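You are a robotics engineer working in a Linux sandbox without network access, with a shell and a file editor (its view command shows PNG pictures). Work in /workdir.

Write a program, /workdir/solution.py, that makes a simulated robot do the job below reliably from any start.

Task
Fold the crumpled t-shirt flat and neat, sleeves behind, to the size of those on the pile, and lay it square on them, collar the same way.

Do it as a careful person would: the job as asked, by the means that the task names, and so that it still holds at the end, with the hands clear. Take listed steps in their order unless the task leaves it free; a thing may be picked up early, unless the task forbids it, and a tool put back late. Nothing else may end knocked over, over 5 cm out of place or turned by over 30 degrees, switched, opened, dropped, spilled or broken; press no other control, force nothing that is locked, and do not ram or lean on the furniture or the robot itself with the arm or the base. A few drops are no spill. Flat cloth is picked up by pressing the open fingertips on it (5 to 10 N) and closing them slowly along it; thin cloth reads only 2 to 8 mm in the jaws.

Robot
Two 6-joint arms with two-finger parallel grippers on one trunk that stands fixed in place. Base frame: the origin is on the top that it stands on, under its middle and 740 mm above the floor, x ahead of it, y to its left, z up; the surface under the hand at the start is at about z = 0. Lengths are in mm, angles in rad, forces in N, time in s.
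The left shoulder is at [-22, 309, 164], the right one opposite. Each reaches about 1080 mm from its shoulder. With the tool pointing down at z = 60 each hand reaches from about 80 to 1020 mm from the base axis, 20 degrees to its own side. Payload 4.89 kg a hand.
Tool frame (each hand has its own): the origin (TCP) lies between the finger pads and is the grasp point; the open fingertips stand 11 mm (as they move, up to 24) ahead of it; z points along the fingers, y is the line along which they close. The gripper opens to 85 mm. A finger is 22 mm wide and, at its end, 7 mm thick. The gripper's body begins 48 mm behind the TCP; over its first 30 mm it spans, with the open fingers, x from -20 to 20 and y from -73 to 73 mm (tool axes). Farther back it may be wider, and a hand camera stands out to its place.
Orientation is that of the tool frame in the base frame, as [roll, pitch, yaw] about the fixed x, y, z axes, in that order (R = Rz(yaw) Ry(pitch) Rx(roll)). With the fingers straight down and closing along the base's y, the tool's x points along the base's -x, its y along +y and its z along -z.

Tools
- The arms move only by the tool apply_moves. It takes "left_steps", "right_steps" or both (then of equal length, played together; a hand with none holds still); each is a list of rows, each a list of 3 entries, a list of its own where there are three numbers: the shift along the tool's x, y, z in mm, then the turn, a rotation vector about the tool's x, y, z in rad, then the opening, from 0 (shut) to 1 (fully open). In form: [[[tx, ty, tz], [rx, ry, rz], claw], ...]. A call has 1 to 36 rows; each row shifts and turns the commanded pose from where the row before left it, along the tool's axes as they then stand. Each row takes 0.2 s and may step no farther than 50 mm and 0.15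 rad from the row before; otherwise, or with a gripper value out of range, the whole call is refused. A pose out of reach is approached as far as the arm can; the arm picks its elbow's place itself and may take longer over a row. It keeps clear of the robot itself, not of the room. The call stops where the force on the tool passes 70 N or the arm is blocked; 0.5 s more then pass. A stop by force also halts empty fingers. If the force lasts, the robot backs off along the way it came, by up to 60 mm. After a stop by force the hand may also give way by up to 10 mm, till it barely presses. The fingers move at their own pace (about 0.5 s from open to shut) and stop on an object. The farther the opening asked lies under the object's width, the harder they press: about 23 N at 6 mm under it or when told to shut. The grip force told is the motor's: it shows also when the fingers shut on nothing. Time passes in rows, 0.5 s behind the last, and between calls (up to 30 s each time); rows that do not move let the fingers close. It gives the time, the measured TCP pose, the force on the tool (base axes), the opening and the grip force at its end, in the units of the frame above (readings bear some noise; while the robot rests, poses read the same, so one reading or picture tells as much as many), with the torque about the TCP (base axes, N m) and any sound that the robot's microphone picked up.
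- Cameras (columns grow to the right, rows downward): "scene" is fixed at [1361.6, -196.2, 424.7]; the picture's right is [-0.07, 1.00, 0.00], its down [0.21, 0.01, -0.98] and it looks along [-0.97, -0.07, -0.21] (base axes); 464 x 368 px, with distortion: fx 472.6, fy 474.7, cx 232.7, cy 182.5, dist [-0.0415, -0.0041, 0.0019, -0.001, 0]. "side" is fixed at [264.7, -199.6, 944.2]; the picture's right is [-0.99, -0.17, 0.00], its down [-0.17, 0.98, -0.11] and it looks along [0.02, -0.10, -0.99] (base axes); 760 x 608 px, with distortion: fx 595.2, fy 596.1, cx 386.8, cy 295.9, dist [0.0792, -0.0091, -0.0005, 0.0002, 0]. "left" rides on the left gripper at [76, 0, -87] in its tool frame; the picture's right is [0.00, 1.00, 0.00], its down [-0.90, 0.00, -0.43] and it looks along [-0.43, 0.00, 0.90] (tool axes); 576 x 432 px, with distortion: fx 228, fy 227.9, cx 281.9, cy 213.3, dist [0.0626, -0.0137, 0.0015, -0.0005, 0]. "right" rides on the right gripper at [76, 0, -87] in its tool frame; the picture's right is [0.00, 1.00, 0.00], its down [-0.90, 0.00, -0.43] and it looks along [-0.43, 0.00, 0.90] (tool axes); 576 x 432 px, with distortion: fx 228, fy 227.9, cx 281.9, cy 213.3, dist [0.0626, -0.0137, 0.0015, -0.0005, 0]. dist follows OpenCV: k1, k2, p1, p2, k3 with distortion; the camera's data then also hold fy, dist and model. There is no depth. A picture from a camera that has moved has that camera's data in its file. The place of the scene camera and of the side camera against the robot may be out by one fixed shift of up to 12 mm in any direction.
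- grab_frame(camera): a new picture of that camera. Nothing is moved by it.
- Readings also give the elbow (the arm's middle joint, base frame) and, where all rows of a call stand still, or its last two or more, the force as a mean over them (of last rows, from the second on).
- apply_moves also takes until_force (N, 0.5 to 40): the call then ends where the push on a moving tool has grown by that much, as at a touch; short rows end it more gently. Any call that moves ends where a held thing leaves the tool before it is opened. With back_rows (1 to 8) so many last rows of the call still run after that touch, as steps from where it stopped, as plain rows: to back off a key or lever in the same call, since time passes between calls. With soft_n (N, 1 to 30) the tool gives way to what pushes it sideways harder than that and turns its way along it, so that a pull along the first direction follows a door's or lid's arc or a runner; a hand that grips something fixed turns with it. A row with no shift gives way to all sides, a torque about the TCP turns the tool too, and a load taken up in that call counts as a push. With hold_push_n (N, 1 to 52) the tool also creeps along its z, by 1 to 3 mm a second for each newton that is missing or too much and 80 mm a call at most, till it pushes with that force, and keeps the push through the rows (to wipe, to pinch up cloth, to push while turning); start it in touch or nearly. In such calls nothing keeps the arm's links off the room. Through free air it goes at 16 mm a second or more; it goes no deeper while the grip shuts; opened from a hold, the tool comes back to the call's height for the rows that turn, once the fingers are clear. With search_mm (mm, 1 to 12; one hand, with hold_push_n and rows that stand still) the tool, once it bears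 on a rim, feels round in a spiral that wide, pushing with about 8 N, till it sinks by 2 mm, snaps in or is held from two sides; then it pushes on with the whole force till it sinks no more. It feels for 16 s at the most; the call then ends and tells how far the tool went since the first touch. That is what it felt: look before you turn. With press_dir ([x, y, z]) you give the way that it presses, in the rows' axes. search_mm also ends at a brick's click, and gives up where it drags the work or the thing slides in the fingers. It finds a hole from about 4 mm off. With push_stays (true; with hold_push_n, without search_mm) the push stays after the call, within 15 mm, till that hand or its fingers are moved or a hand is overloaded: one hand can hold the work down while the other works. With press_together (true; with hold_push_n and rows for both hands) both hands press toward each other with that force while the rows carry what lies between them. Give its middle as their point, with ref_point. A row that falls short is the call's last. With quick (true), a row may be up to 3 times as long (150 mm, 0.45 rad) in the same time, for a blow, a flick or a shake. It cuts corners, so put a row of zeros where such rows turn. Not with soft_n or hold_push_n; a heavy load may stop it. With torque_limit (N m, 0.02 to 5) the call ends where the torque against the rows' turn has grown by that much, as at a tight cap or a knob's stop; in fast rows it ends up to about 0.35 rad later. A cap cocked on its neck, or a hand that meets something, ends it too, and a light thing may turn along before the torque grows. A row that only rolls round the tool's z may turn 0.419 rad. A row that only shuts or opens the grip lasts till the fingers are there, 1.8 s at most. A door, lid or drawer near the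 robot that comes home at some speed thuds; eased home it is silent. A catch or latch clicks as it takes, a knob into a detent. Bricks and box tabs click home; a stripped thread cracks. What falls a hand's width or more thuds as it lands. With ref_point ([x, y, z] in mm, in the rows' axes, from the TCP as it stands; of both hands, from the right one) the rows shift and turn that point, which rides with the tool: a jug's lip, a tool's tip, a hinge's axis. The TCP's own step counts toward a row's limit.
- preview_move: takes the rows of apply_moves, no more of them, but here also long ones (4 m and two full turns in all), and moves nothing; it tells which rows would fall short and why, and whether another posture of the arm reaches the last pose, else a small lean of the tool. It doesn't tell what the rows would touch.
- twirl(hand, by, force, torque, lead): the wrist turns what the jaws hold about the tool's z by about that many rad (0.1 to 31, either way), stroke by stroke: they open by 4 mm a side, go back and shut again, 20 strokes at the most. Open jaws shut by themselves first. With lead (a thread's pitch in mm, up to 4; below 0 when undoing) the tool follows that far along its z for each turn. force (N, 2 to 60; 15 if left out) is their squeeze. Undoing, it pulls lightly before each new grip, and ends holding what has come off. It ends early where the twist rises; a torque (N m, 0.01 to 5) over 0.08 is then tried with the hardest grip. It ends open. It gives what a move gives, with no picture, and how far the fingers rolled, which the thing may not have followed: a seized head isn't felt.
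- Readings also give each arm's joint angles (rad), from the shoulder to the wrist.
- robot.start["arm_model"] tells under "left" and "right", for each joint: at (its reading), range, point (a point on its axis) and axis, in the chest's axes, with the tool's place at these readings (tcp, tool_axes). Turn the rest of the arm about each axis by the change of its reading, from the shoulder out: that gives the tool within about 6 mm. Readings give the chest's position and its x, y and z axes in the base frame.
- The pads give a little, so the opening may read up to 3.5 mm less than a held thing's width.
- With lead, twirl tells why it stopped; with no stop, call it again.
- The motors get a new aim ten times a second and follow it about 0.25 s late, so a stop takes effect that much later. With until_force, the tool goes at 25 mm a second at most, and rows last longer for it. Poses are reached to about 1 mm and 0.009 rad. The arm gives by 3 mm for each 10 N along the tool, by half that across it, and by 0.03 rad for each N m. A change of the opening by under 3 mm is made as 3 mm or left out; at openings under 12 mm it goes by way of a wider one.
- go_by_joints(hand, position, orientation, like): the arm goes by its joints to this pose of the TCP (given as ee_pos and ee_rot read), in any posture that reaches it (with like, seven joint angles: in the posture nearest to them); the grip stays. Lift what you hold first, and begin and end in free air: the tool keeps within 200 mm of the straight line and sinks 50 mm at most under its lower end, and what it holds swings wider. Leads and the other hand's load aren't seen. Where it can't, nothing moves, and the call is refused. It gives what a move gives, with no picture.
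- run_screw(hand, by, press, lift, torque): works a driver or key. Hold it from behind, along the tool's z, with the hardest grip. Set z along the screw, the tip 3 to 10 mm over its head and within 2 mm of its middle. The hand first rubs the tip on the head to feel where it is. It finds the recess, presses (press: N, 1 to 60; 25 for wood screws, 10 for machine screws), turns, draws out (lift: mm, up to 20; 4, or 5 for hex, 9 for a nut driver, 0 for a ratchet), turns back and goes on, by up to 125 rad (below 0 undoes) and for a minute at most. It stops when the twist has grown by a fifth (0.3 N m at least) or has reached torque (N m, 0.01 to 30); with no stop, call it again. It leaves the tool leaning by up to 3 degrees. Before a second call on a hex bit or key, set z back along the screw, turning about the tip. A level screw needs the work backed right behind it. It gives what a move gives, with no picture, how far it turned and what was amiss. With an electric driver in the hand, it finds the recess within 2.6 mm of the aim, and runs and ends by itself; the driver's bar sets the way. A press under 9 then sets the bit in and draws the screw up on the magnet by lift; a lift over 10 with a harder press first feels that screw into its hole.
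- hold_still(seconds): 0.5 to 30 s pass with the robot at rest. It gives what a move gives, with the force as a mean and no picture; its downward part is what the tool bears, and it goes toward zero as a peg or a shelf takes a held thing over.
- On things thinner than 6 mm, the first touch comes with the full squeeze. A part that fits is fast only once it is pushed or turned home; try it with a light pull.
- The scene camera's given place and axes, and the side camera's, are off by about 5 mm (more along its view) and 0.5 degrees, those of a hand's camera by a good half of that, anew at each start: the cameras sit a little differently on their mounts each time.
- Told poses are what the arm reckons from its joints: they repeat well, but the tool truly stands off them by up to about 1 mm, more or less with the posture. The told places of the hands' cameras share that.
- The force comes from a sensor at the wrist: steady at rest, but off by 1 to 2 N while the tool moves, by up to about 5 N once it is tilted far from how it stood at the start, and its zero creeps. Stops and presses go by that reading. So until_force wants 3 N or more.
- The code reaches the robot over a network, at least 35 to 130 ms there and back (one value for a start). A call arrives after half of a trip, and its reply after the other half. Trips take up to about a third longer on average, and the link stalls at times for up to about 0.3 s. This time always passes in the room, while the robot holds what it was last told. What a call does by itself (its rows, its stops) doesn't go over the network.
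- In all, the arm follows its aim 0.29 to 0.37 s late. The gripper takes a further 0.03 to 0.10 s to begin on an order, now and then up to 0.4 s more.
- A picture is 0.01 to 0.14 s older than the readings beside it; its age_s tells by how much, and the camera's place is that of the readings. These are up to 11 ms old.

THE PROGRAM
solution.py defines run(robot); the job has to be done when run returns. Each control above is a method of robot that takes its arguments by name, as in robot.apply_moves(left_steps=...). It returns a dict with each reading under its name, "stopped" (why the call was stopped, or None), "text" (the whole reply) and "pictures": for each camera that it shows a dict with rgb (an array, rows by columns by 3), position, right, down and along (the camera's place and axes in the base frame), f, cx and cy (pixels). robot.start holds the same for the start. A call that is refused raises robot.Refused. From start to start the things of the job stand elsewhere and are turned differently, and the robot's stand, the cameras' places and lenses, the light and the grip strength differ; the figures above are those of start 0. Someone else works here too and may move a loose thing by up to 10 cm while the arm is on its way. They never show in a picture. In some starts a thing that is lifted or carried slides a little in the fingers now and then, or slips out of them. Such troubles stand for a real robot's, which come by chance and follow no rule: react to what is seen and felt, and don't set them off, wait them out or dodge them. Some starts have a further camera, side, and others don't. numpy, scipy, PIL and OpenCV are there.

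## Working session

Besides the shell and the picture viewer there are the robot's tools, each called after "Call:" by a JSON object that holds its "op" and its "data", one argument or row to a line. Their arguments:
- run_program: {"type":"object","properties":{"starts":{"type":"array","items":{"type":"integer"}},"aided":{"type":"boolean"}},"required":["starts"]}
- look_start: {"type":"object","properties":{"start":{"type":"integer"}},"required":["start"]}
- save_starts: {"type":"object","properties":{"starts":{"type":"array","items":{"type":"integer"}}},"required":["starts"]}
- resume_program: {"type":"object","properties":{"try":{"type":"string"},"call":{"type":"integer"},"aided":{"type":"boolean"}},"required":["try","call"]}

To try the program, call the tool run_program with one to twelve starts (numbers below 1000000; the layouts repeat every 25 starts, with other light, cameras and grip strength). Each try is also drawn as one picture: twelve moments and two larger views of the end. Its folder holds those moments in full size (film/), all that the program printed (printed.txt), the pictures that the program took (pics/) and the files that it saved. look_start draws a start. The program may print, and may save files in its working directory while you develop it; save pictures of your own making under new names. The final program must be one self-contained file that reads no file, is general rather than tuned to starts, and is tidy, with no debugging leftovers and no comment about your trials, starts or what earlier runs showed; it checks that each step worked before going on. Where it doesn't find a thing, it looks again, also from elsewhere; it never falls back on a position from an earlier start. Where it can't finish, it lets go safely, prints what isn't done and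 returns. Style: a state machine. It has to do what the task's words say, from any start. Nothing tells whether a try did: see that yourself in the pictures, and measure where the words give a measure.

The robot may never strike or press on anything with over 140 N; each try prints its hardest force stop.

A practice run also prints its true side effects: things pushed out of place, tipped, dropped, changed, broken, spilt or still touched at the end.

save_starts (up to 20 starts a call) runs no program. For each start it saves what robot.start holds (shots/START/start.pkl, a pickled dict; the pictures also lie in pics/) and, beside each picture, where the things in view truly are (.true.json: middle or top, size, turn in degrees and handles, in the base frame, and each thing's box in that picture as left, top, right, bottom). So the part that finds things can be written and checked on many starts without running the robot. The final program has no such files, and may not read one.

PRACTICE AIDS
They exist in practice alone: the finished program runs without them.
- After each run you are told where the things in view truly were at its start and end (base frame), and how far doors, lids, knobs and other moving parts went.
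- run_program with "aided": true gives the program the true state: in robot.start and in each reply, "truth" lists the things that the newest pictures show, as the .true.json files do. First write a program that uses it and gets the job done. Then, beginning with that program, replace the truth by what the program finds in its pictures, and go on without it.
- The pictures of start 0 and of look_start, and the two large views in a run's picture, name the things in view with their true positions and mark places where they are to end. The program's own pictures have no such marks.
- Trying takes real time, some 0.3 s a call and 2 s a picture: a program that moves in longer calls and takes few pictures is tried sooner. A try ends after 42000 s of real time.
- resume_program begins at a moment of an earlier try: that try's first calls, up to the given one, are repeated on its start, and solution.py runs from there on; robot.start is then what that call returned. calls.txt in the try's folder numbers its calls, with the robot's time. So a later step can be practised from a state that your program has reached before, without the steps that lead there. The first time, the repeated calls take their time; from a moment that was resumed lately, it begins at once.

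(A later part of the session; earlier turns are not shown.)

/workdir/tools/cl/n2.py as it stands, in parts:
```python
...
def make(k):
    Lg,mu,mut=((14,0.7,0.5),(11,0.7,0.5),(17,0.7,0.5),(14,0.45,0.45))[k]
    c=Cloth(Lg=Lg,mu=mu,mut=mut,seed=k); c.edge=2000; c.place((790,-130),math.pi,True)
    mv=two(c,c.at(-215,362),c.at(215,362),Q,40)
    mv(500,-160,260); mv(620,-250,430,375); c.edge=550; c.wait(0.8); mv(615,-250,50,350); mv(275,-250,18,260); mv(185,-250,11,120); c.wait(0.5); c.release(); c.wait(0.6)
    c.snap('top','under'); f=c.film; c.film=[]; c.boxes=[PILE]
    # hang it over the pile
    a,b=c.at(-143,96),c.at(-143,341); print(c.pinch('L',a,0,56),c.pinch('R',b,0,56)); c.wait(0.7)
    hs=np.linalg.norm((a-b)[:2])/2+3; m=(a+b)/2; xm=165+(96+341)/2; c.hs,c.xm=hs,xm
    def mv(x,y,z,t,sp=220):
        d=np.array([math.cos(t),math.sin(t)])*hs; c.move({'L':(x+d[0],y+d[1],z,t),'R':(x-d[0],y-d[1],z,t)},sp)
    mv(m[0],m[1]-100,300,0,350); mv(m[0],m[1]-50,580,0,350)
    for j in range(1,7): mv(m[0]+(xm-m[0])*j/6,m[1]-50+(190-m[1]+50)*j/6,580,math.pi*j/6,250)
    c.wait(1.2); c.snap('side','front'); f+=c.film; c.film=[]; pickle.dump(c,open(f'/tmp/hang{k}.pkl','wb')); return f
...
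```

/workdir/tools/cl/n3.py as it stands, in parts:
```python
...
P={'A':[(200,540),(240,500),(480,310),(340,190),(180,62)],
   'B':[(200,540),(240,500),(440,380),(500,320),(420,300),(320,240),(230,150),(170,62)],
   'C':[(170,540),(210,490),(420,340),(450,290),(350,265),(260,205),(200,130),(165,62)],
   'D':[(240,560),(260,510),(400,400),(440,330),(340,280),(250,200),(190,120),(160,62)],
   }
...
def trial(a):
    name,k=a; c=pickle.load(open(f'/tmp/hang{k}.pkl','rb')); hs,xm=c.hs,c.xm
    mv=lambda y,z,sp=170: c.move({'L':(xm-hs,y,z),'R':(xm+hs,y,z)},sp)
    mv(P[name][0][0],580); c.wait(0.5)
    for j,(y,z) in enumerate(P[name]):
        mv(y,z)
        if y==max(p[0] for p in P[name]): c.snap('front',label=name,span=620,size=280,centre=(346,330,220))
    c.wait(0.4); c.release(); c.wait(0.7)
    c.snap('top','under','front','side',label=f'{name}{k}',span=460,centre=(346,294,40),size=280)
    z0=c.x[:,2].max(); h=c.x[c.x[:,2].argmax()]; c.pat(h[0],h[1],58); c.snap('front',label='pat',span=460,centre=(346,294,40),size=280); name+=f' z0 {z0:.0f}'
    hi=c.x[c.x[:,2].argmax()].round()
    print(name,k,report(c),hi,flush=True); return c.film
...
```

View /workdir/view/a.png

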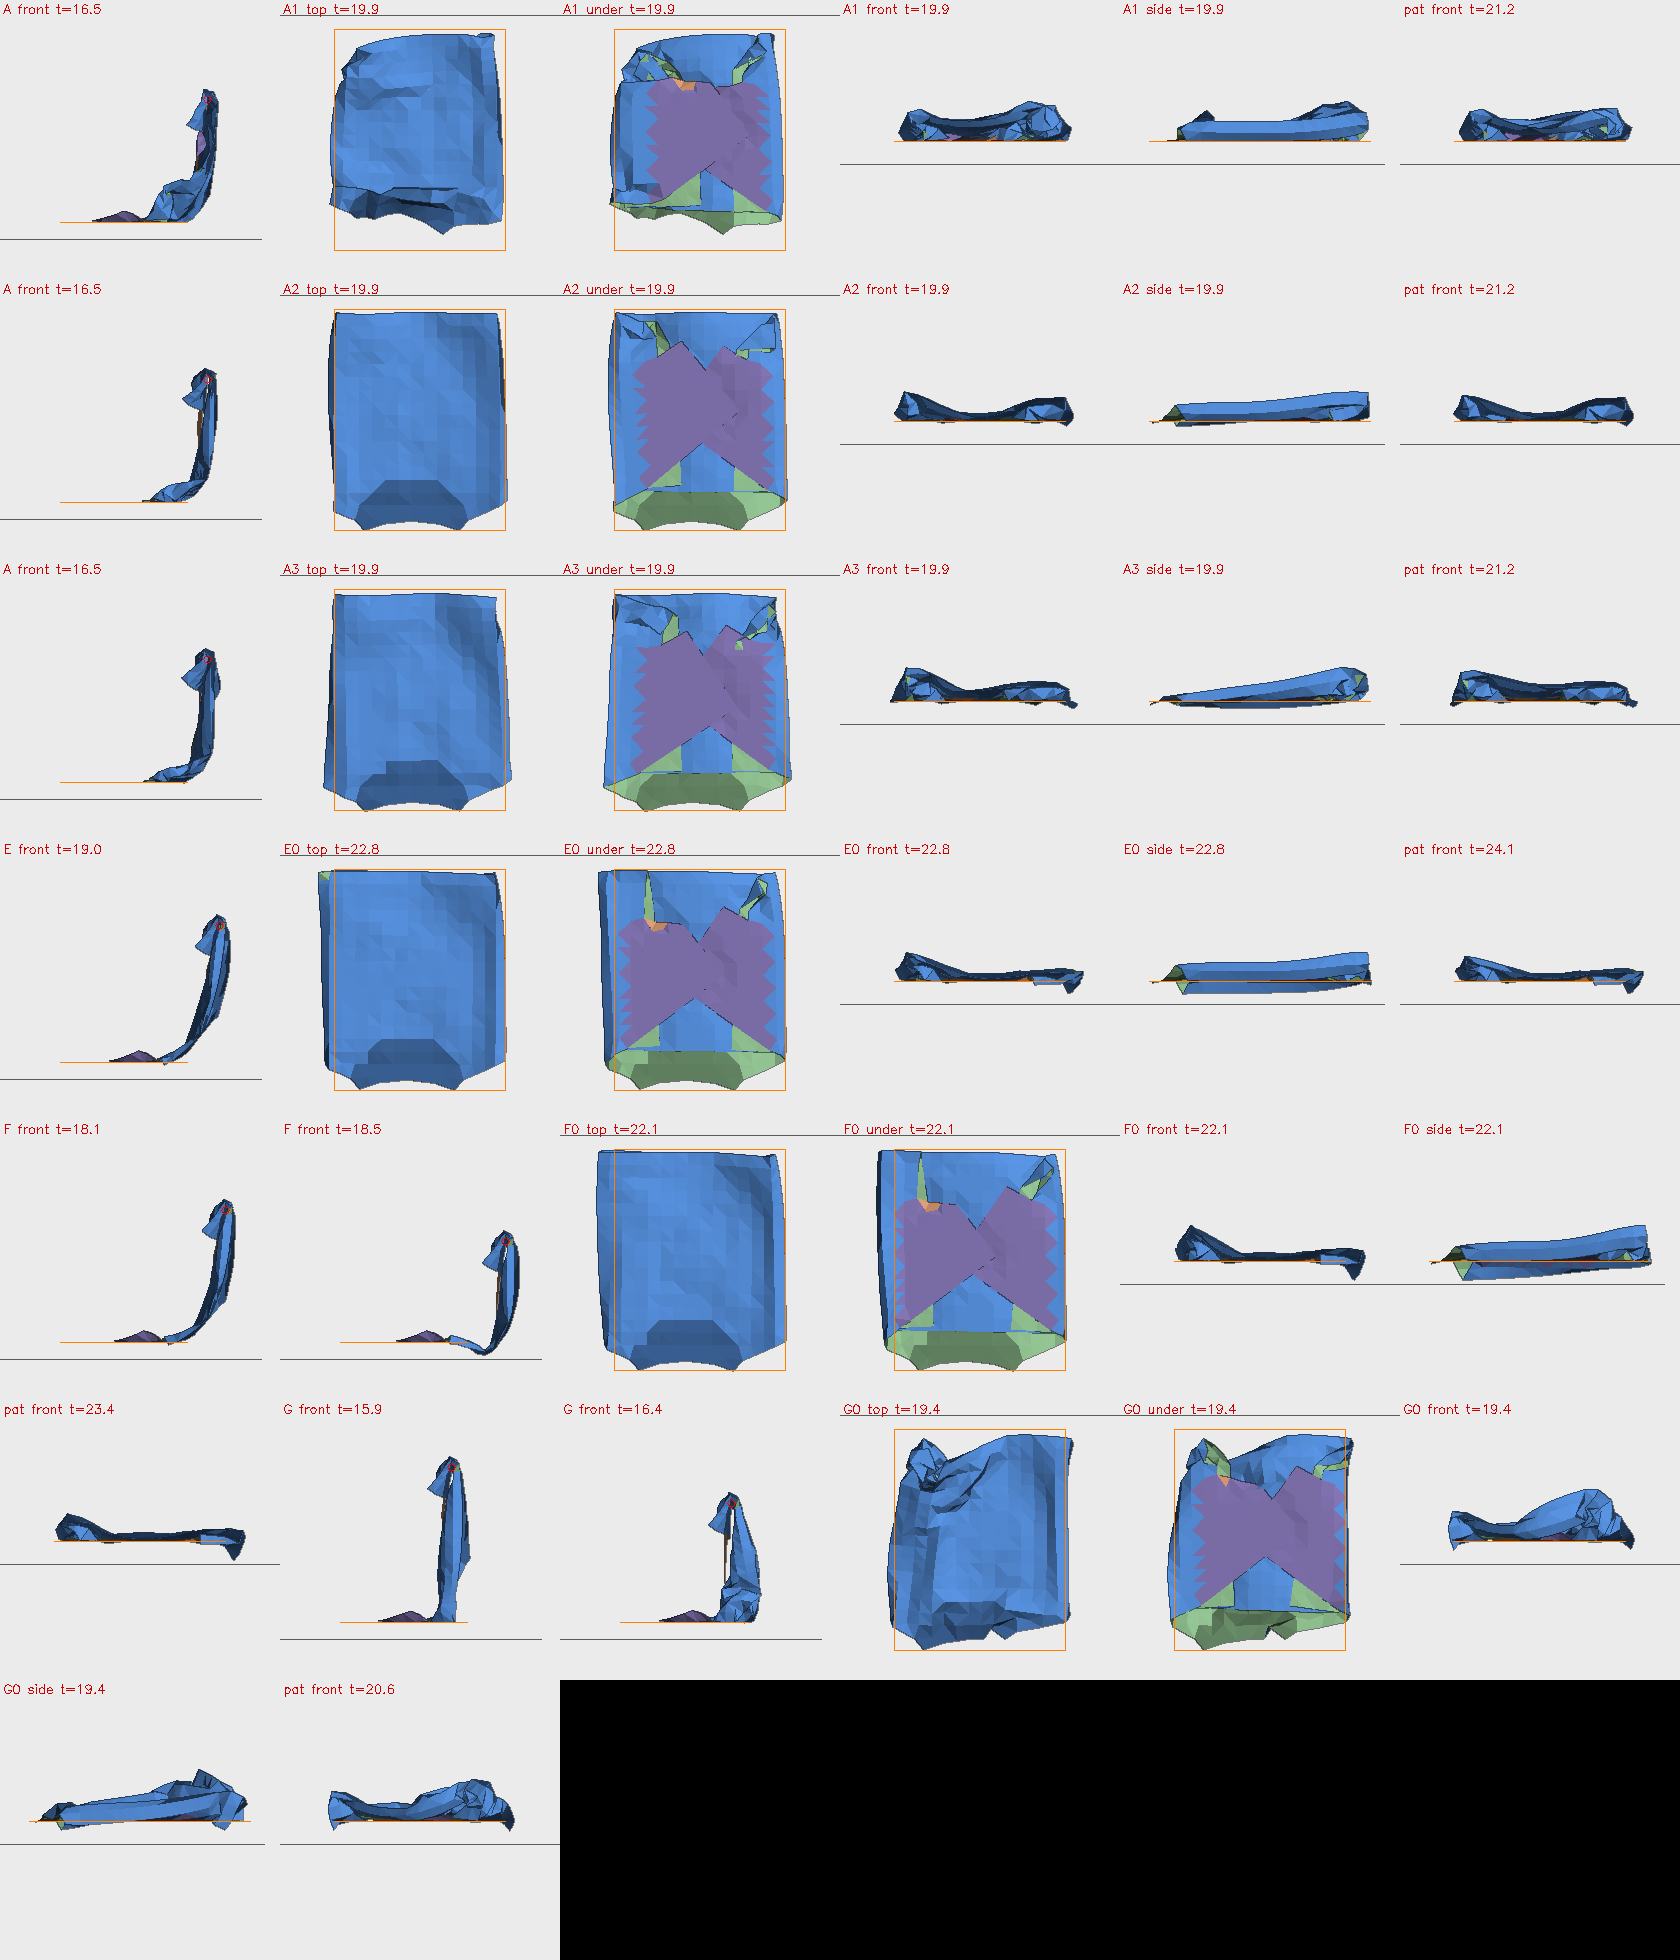

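```bash
cd /workdir/tools/cl; sed -i 's/c.at(-143,96)/c.at(-143,85)/; s/xm=165+(96+341)/xm=165+(85+341)/; s/(190-m\[1\]+50)/(-20-m[1]+50)/' n2.py; python3 n2.py >/dev/null; cat > paths.py <<'E'
P.update(E=[(-20,580),(20,500),(250,370),(465,340),(455,250),(380,235),(280,175),(180,62)],
 F=[(-20,580),(20,490),(200,330),(380,270),(490,260),(400,255),(290,185),(180,62)],
 )
E
sed -i "s/if y==max(p\[0\] for p in P\[name\]):/if j==np.argmax([p[0] for p in P[name]]):/; s/; c.pat(h\[0\],h\[1\],58); c.snap('front',label='pat',span=460,centre=(346,294,40),size=280)//; s/\[\]),6)/[]),8)/; s/'top','under','front','side'/'top','under','front'/; s/size=280/size=230/g" n3.py; python3 n3.py E0 F0 E1 F1 E2 F2 E3 F3 | sort
```

```text
68.37968444824219
E z0 100 3 x225: -150..155 (top -132..155) | x300: -146..148 (top -129..148) | x400: -139..140 (top -120..140) | x490: -143..142 (top -113..142) | x 166..525 N [182. 310.  40.] zmax 100 zmin 26 [499. 182. 100.]
E z0 82 1 x225: -139..143 (top -128..143) | x300: -137..142 (top -131..142) | x400: -135..144 (top -133..144) | x490: -131..141 (top -131..141) | x 170..533 N [188. 312.  40.] zmax 82 zmin 28 [527. 409.  82.]
E z0 93 0 x225: -139..143 (top -126..143) | x300: -142..140 (top -129..140) | x400: -142..137 (top -131..137) | x490: -137..132 (top -133..132) | x 169..528 N [186. 313.  40.] zmax 93 zmin 32 [477. 388.  93.]
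E z0 96 2 x225: -144..152 (top -132..152) | x300: -142..147 (top -131..147) | x400: -139..140 (top -128..140) | x490: -137..133 (top -125..133) | x 166..527 N [183. 309.  40.] zmax 96 zmin 36 [515. 410.  96.]
F z0 101 3 x225: -148..121 (top -130..121) | x300: -145..122 (top -127..122) | x400: -138..125 (top -119..125) | x490: -143..125 (top -113..125) | x 167..527 N [184. 313.  40.] zmax 101 zmin 27 [500. 182. 101.]
F z0 117 0 x225: -137..120 (top -124..120) | x300: -141..120 (top -125..120) | x400: -137..122 (top -123..122) | x490: -125..123 (top -117..123) | x 171..533 N [190. 314.  40.] zmax 117 zmin 29 [518. 182. 117.]
F z0 84 2 x225: -140..122 (top -128..122) | x300: -139..123 (top -129..123) | x400: -138..126 (top -127..126) | x490: -134..127 (top -126..127) | x 166..529 N [185. 311.  40.] zmax 84 zmin 36 [507. 168.  84.]
F z0 90 1 x225: -138..117 (top -128..117) | x300: -137..117 (top -131..117) | x400: -136..119 (top -133..119) | x490: -132..119 (top -132..119) | x 170..532 N [189. 313.  40.] zmax 90 zmin 38 [502. 185.  90.]
```

View /workdir/view/a.png

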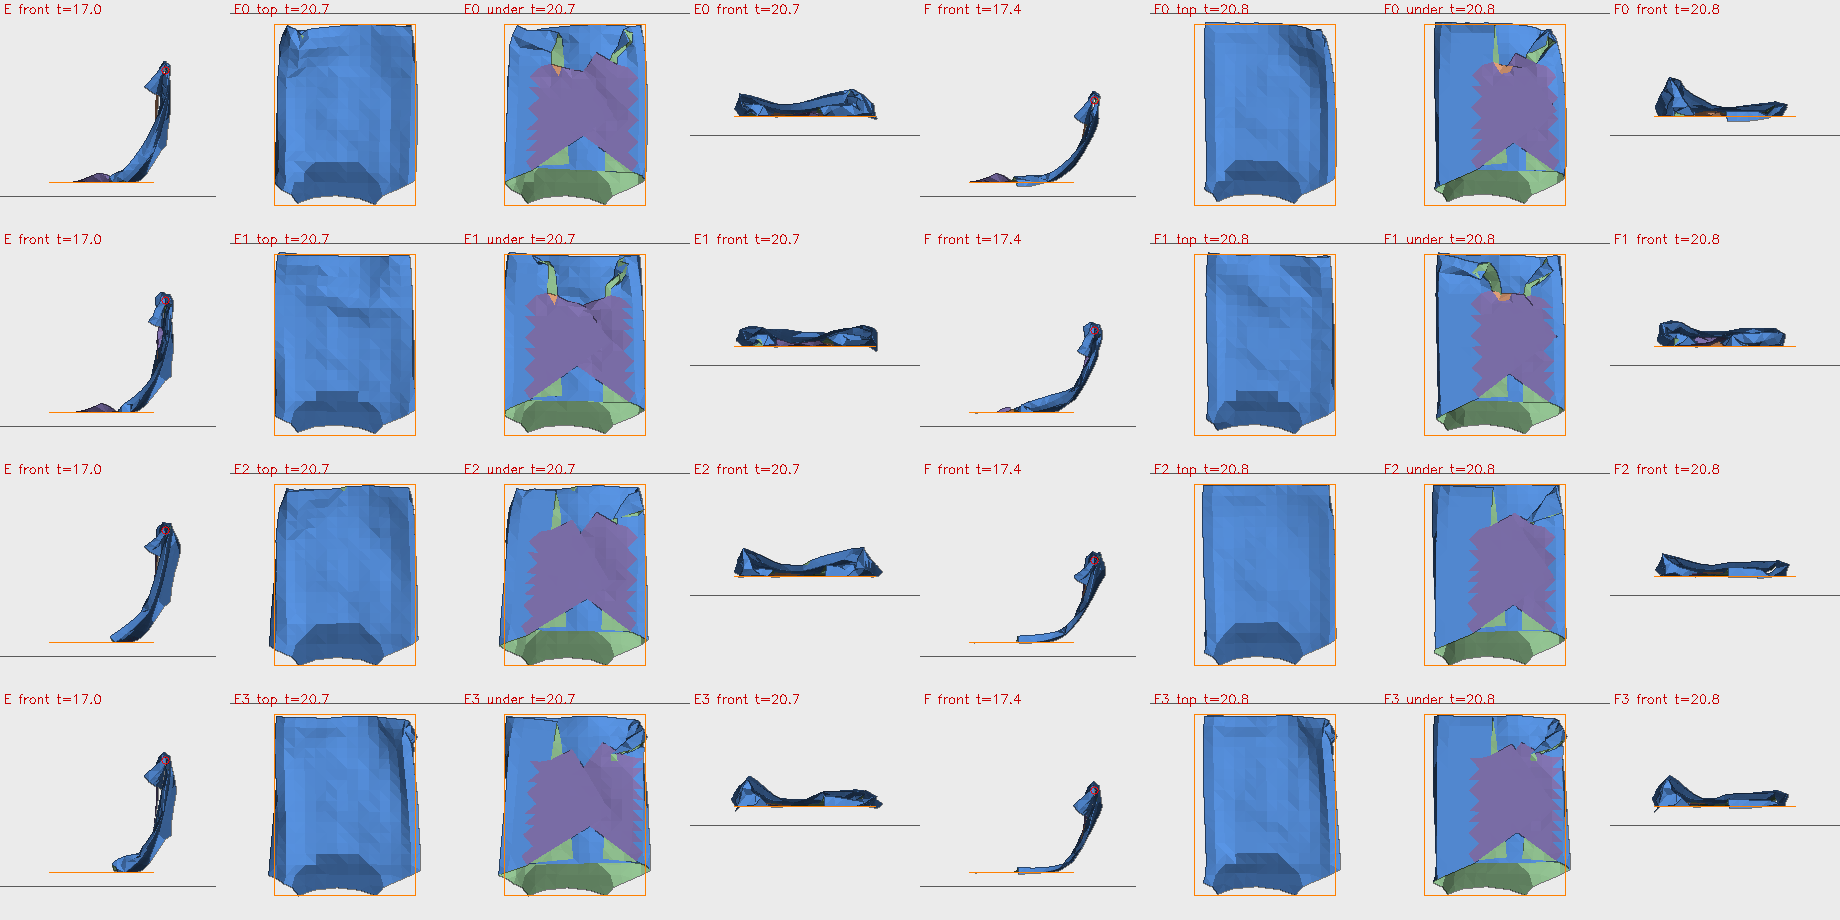

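```bash
cd /workdir/tools/cl; cat > paths.py <<'E'
I=[(-20,580),(20,490),(200,340),(380,300),(495,295),(480,255)]
P.update(E=I+[(390,245),(290,180),(178,62)],
 F=I+[(390,230),(320,125),(250,75),(178,58)],
 G=I+[(390,250),(290,200),(215,130),(172,62)],
 )
E
python3 n3.py E0 F0 G0 E1 F1 G1 E2 F2 G2 E3 F3 G3 | sort; cd /workdir; grep -n "spread" -A0 runs/021_start50/log.txt | cut -c1-150 | head -12; grep -n "lay_rope\|take_tail" runs/021_start50/log.txt | cut -c1-150 | tail -9
```

```text
83.5810329914093
E z0 102 3 x225: -152..140 (top -134..140) | x300: -148..137 (top -131..137) | x400: -141..132 (top -122..132) | x490: -143..119 (top -115..119) | x 166..526 N [183. 309.  40.] zmax 102 zmin 27 [499. 180. 102.]
E z0 81 0 x225: -139..138 (top -126..138) | x300: -144..136 (top -130..136) | x400: -143..134 (top -133..134) | x490: -137..132 (top -135..132) | x 170..534 N [189. 313.  40.] zmax 81 zmin 27 [505. 159.  81.]
E z0 85 2 x225: -145..138 (top -133..138) | x300: -143..137 (top -134..137) | x400: -141..136 (top -133..136) | x490: -134..127 (top -131..127) | x 168..528 N [184. 308.  40.] zmax 85 zmin 37 [524. 412.  85.]
E z0 86 1 x225: -140..135 (top -131..135) | x300: -138..132 (top -134..132) | x400: -136..134 (top -136..134) | x490: -135..134 (top -135..134) | x 169..535 N [188. 310.  40.] zmax 86 zmin 38 [504. 182.  86.]
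F z0 76 0 x225: -140..129 (top -127..129) | x300: -141..127 (top -131..127) | x400: -134..122 (top -134..122) | x490: -134..116 (top -134..116) | x 173..535 N [192. 313.  40.] zmax 76 zmin 30 [533. 407.  76.]
F z0 78 2 x225: -145..140 (top -134..140) | x300: -142..138 (top -135..138) | x400: -138..135 (top -134..135) | x490: -134..134 (top -134..134) | x 167..527 N [184. 307.  40.] zmax 78 zmin 37 [462. 161.  78.]
F z0 86 1 x225: -140..138 (top -127..138) | x300: -137..136 (top -129..136) | x400: -129..130 (top -129..130) | x490: -125..121 (top -125..121) | x 173..534 N [191. 314.  40.] zmax 86 zmin 37 [506. 209.  86.]
F z0 90 3 x225: -147..144 (top -129..144) | x300: -148..140 (top -129..140) | x400: -147..136 (top -126..136) | x490: -142..125 (top -126..125) | x 168..529 N [186. 314.  40.] zmax 90 zmin 30 [482. 169.  90.]
G z0 82 0 x225: -151..130 (top -135..130) | x300: -153..131 (top -137..131) | x400: -153..131 (top -138..131) | x490: -150..131 (top -139..131) | x 171..534 N [189. 307.  40.] zmax 82 zmin 27 [505. 155.  82.]
G z0 85 3 x225: -159..130 (top -138..130) | x300: -154..130 (top -137..130) | x400: -152..131 (top -134..131) | x490: -161..133 (top -133..133) | x 167..527 N [184. 302.  40.] zmax 85 zmin 17 [484. 162.  85.]
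G z0 89 1 x225: -153..130 (top -137..130) | x300: -152..128 (top -140..128) | x400: -148..131 (top -142..131) | x490: -148..128 (top -140..128) | x 171..535 N [188. 304.  40.] zmax 89 zmin 32 [502. 177.  89.]
G z0 93 2 x225: -150..134 (top -134..134) | x300: -150..133 (top -132..133) | x400: -142..134 (top -127..134) | x490: -157..133 (top -127..133) | x 167..527 N [184. 305.  40.] zmax 93 zmin 28 [503. 167.  93.]
28:   2 t=37.7 take_tail>spread
29:-- spread at call 18
30:#19 [ 1297] t=41.0 spread n=12  L[606 -102 567] w3.2 F[-0.8 -0.8 0.4] R[604 -598 568] w4.4 F[0.0 0.8 -0.3] 
31:#20 [ 1345] t=41.9 spread n=1  L[605 -78 568] w3.2 F[-1.1 -1.5 0.7] R[603 -622 568] w4.4 F[0.4 0.2 -0.8] 
32:#21 [ 1384] t=42.8 spread n=1  L[605 -54 567] w3.2 F[-1.2 -1.9 0.5] R[603 -647 568] w4.4 F[0.1 1.2 -0.2] 
33:#22 [ 1417] t=43.8 spread n=1  L[605 -32 568] w3.2 F[-1.0 -4.3 0.2] R[603 -670 568] w4.4 F[0.5 3.7 -0.7] 
34:#23 [ 1635] t=48.9 spread n=22  L[172 -100 35] w3.2 F[0.3 -2.5 1.6] R[170 -735 34] w4.4 F[1.0 2.1 0.8] 
35:#24 [ 1676] t=50.0 spread n=1  L[172 -100 35] w36.1 F[-0.3 0.2 0.9] R[170 -736 34] w35.6 F[0.3 -0.6 0.1] 
--
53:   4 t=72.7 take_tail>spread
54:-- spread at call 35
55:#36 [ 2423] t=75.4 spread n=9  L[604 -19 568] w2.3 F[-1.0 -0.9 0.0] R[604 -680 568] w2.8 F[0.1 0.0 -0.5] 
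28:   2 t=37.7 take_tail>spread
46:-- lay_rope at call 30
47:#31 [ 2004] t=64.0 lay_rope n=14  L[420 301 447] w36.1 F[0.0 0.1 0.1] R[438 -189 877] w2.8 F[2.0 0.0 2.4] 
48:#32 [ 2090] t=66.8 lay_rope n=10  L[380 40 497] w36.1 F[-0.1 0.1 0.0] R[398 -480 458] w2.8 F[0.2 1.0 -0.7] 
49:-- take_tail at call 32
50:#33 pic 9 left take_tail ([[392, -356, 6], [396, -195, 2], [473, -427, 5], [354, -510, 344], [435, -478, 193]], 0.18)
51:#34 [ 2196] t=69.8 take_tail n=10  L[429 -176 28] w36.1 F[0.1 -0.1 0.8] R[399 -480 457] w2.8 F[-0.4 0.2 -0.4] 
52:#35 [ 2318] t=72.7 take_tail n=9 push L[430 -176 28] w2.3 F[0.7 -0.3 6.7] R[399 -480 457] w2.8 F[-0.3 -0.1 -0.5] 
53:   4 t=72.7 take_tail>spread
```

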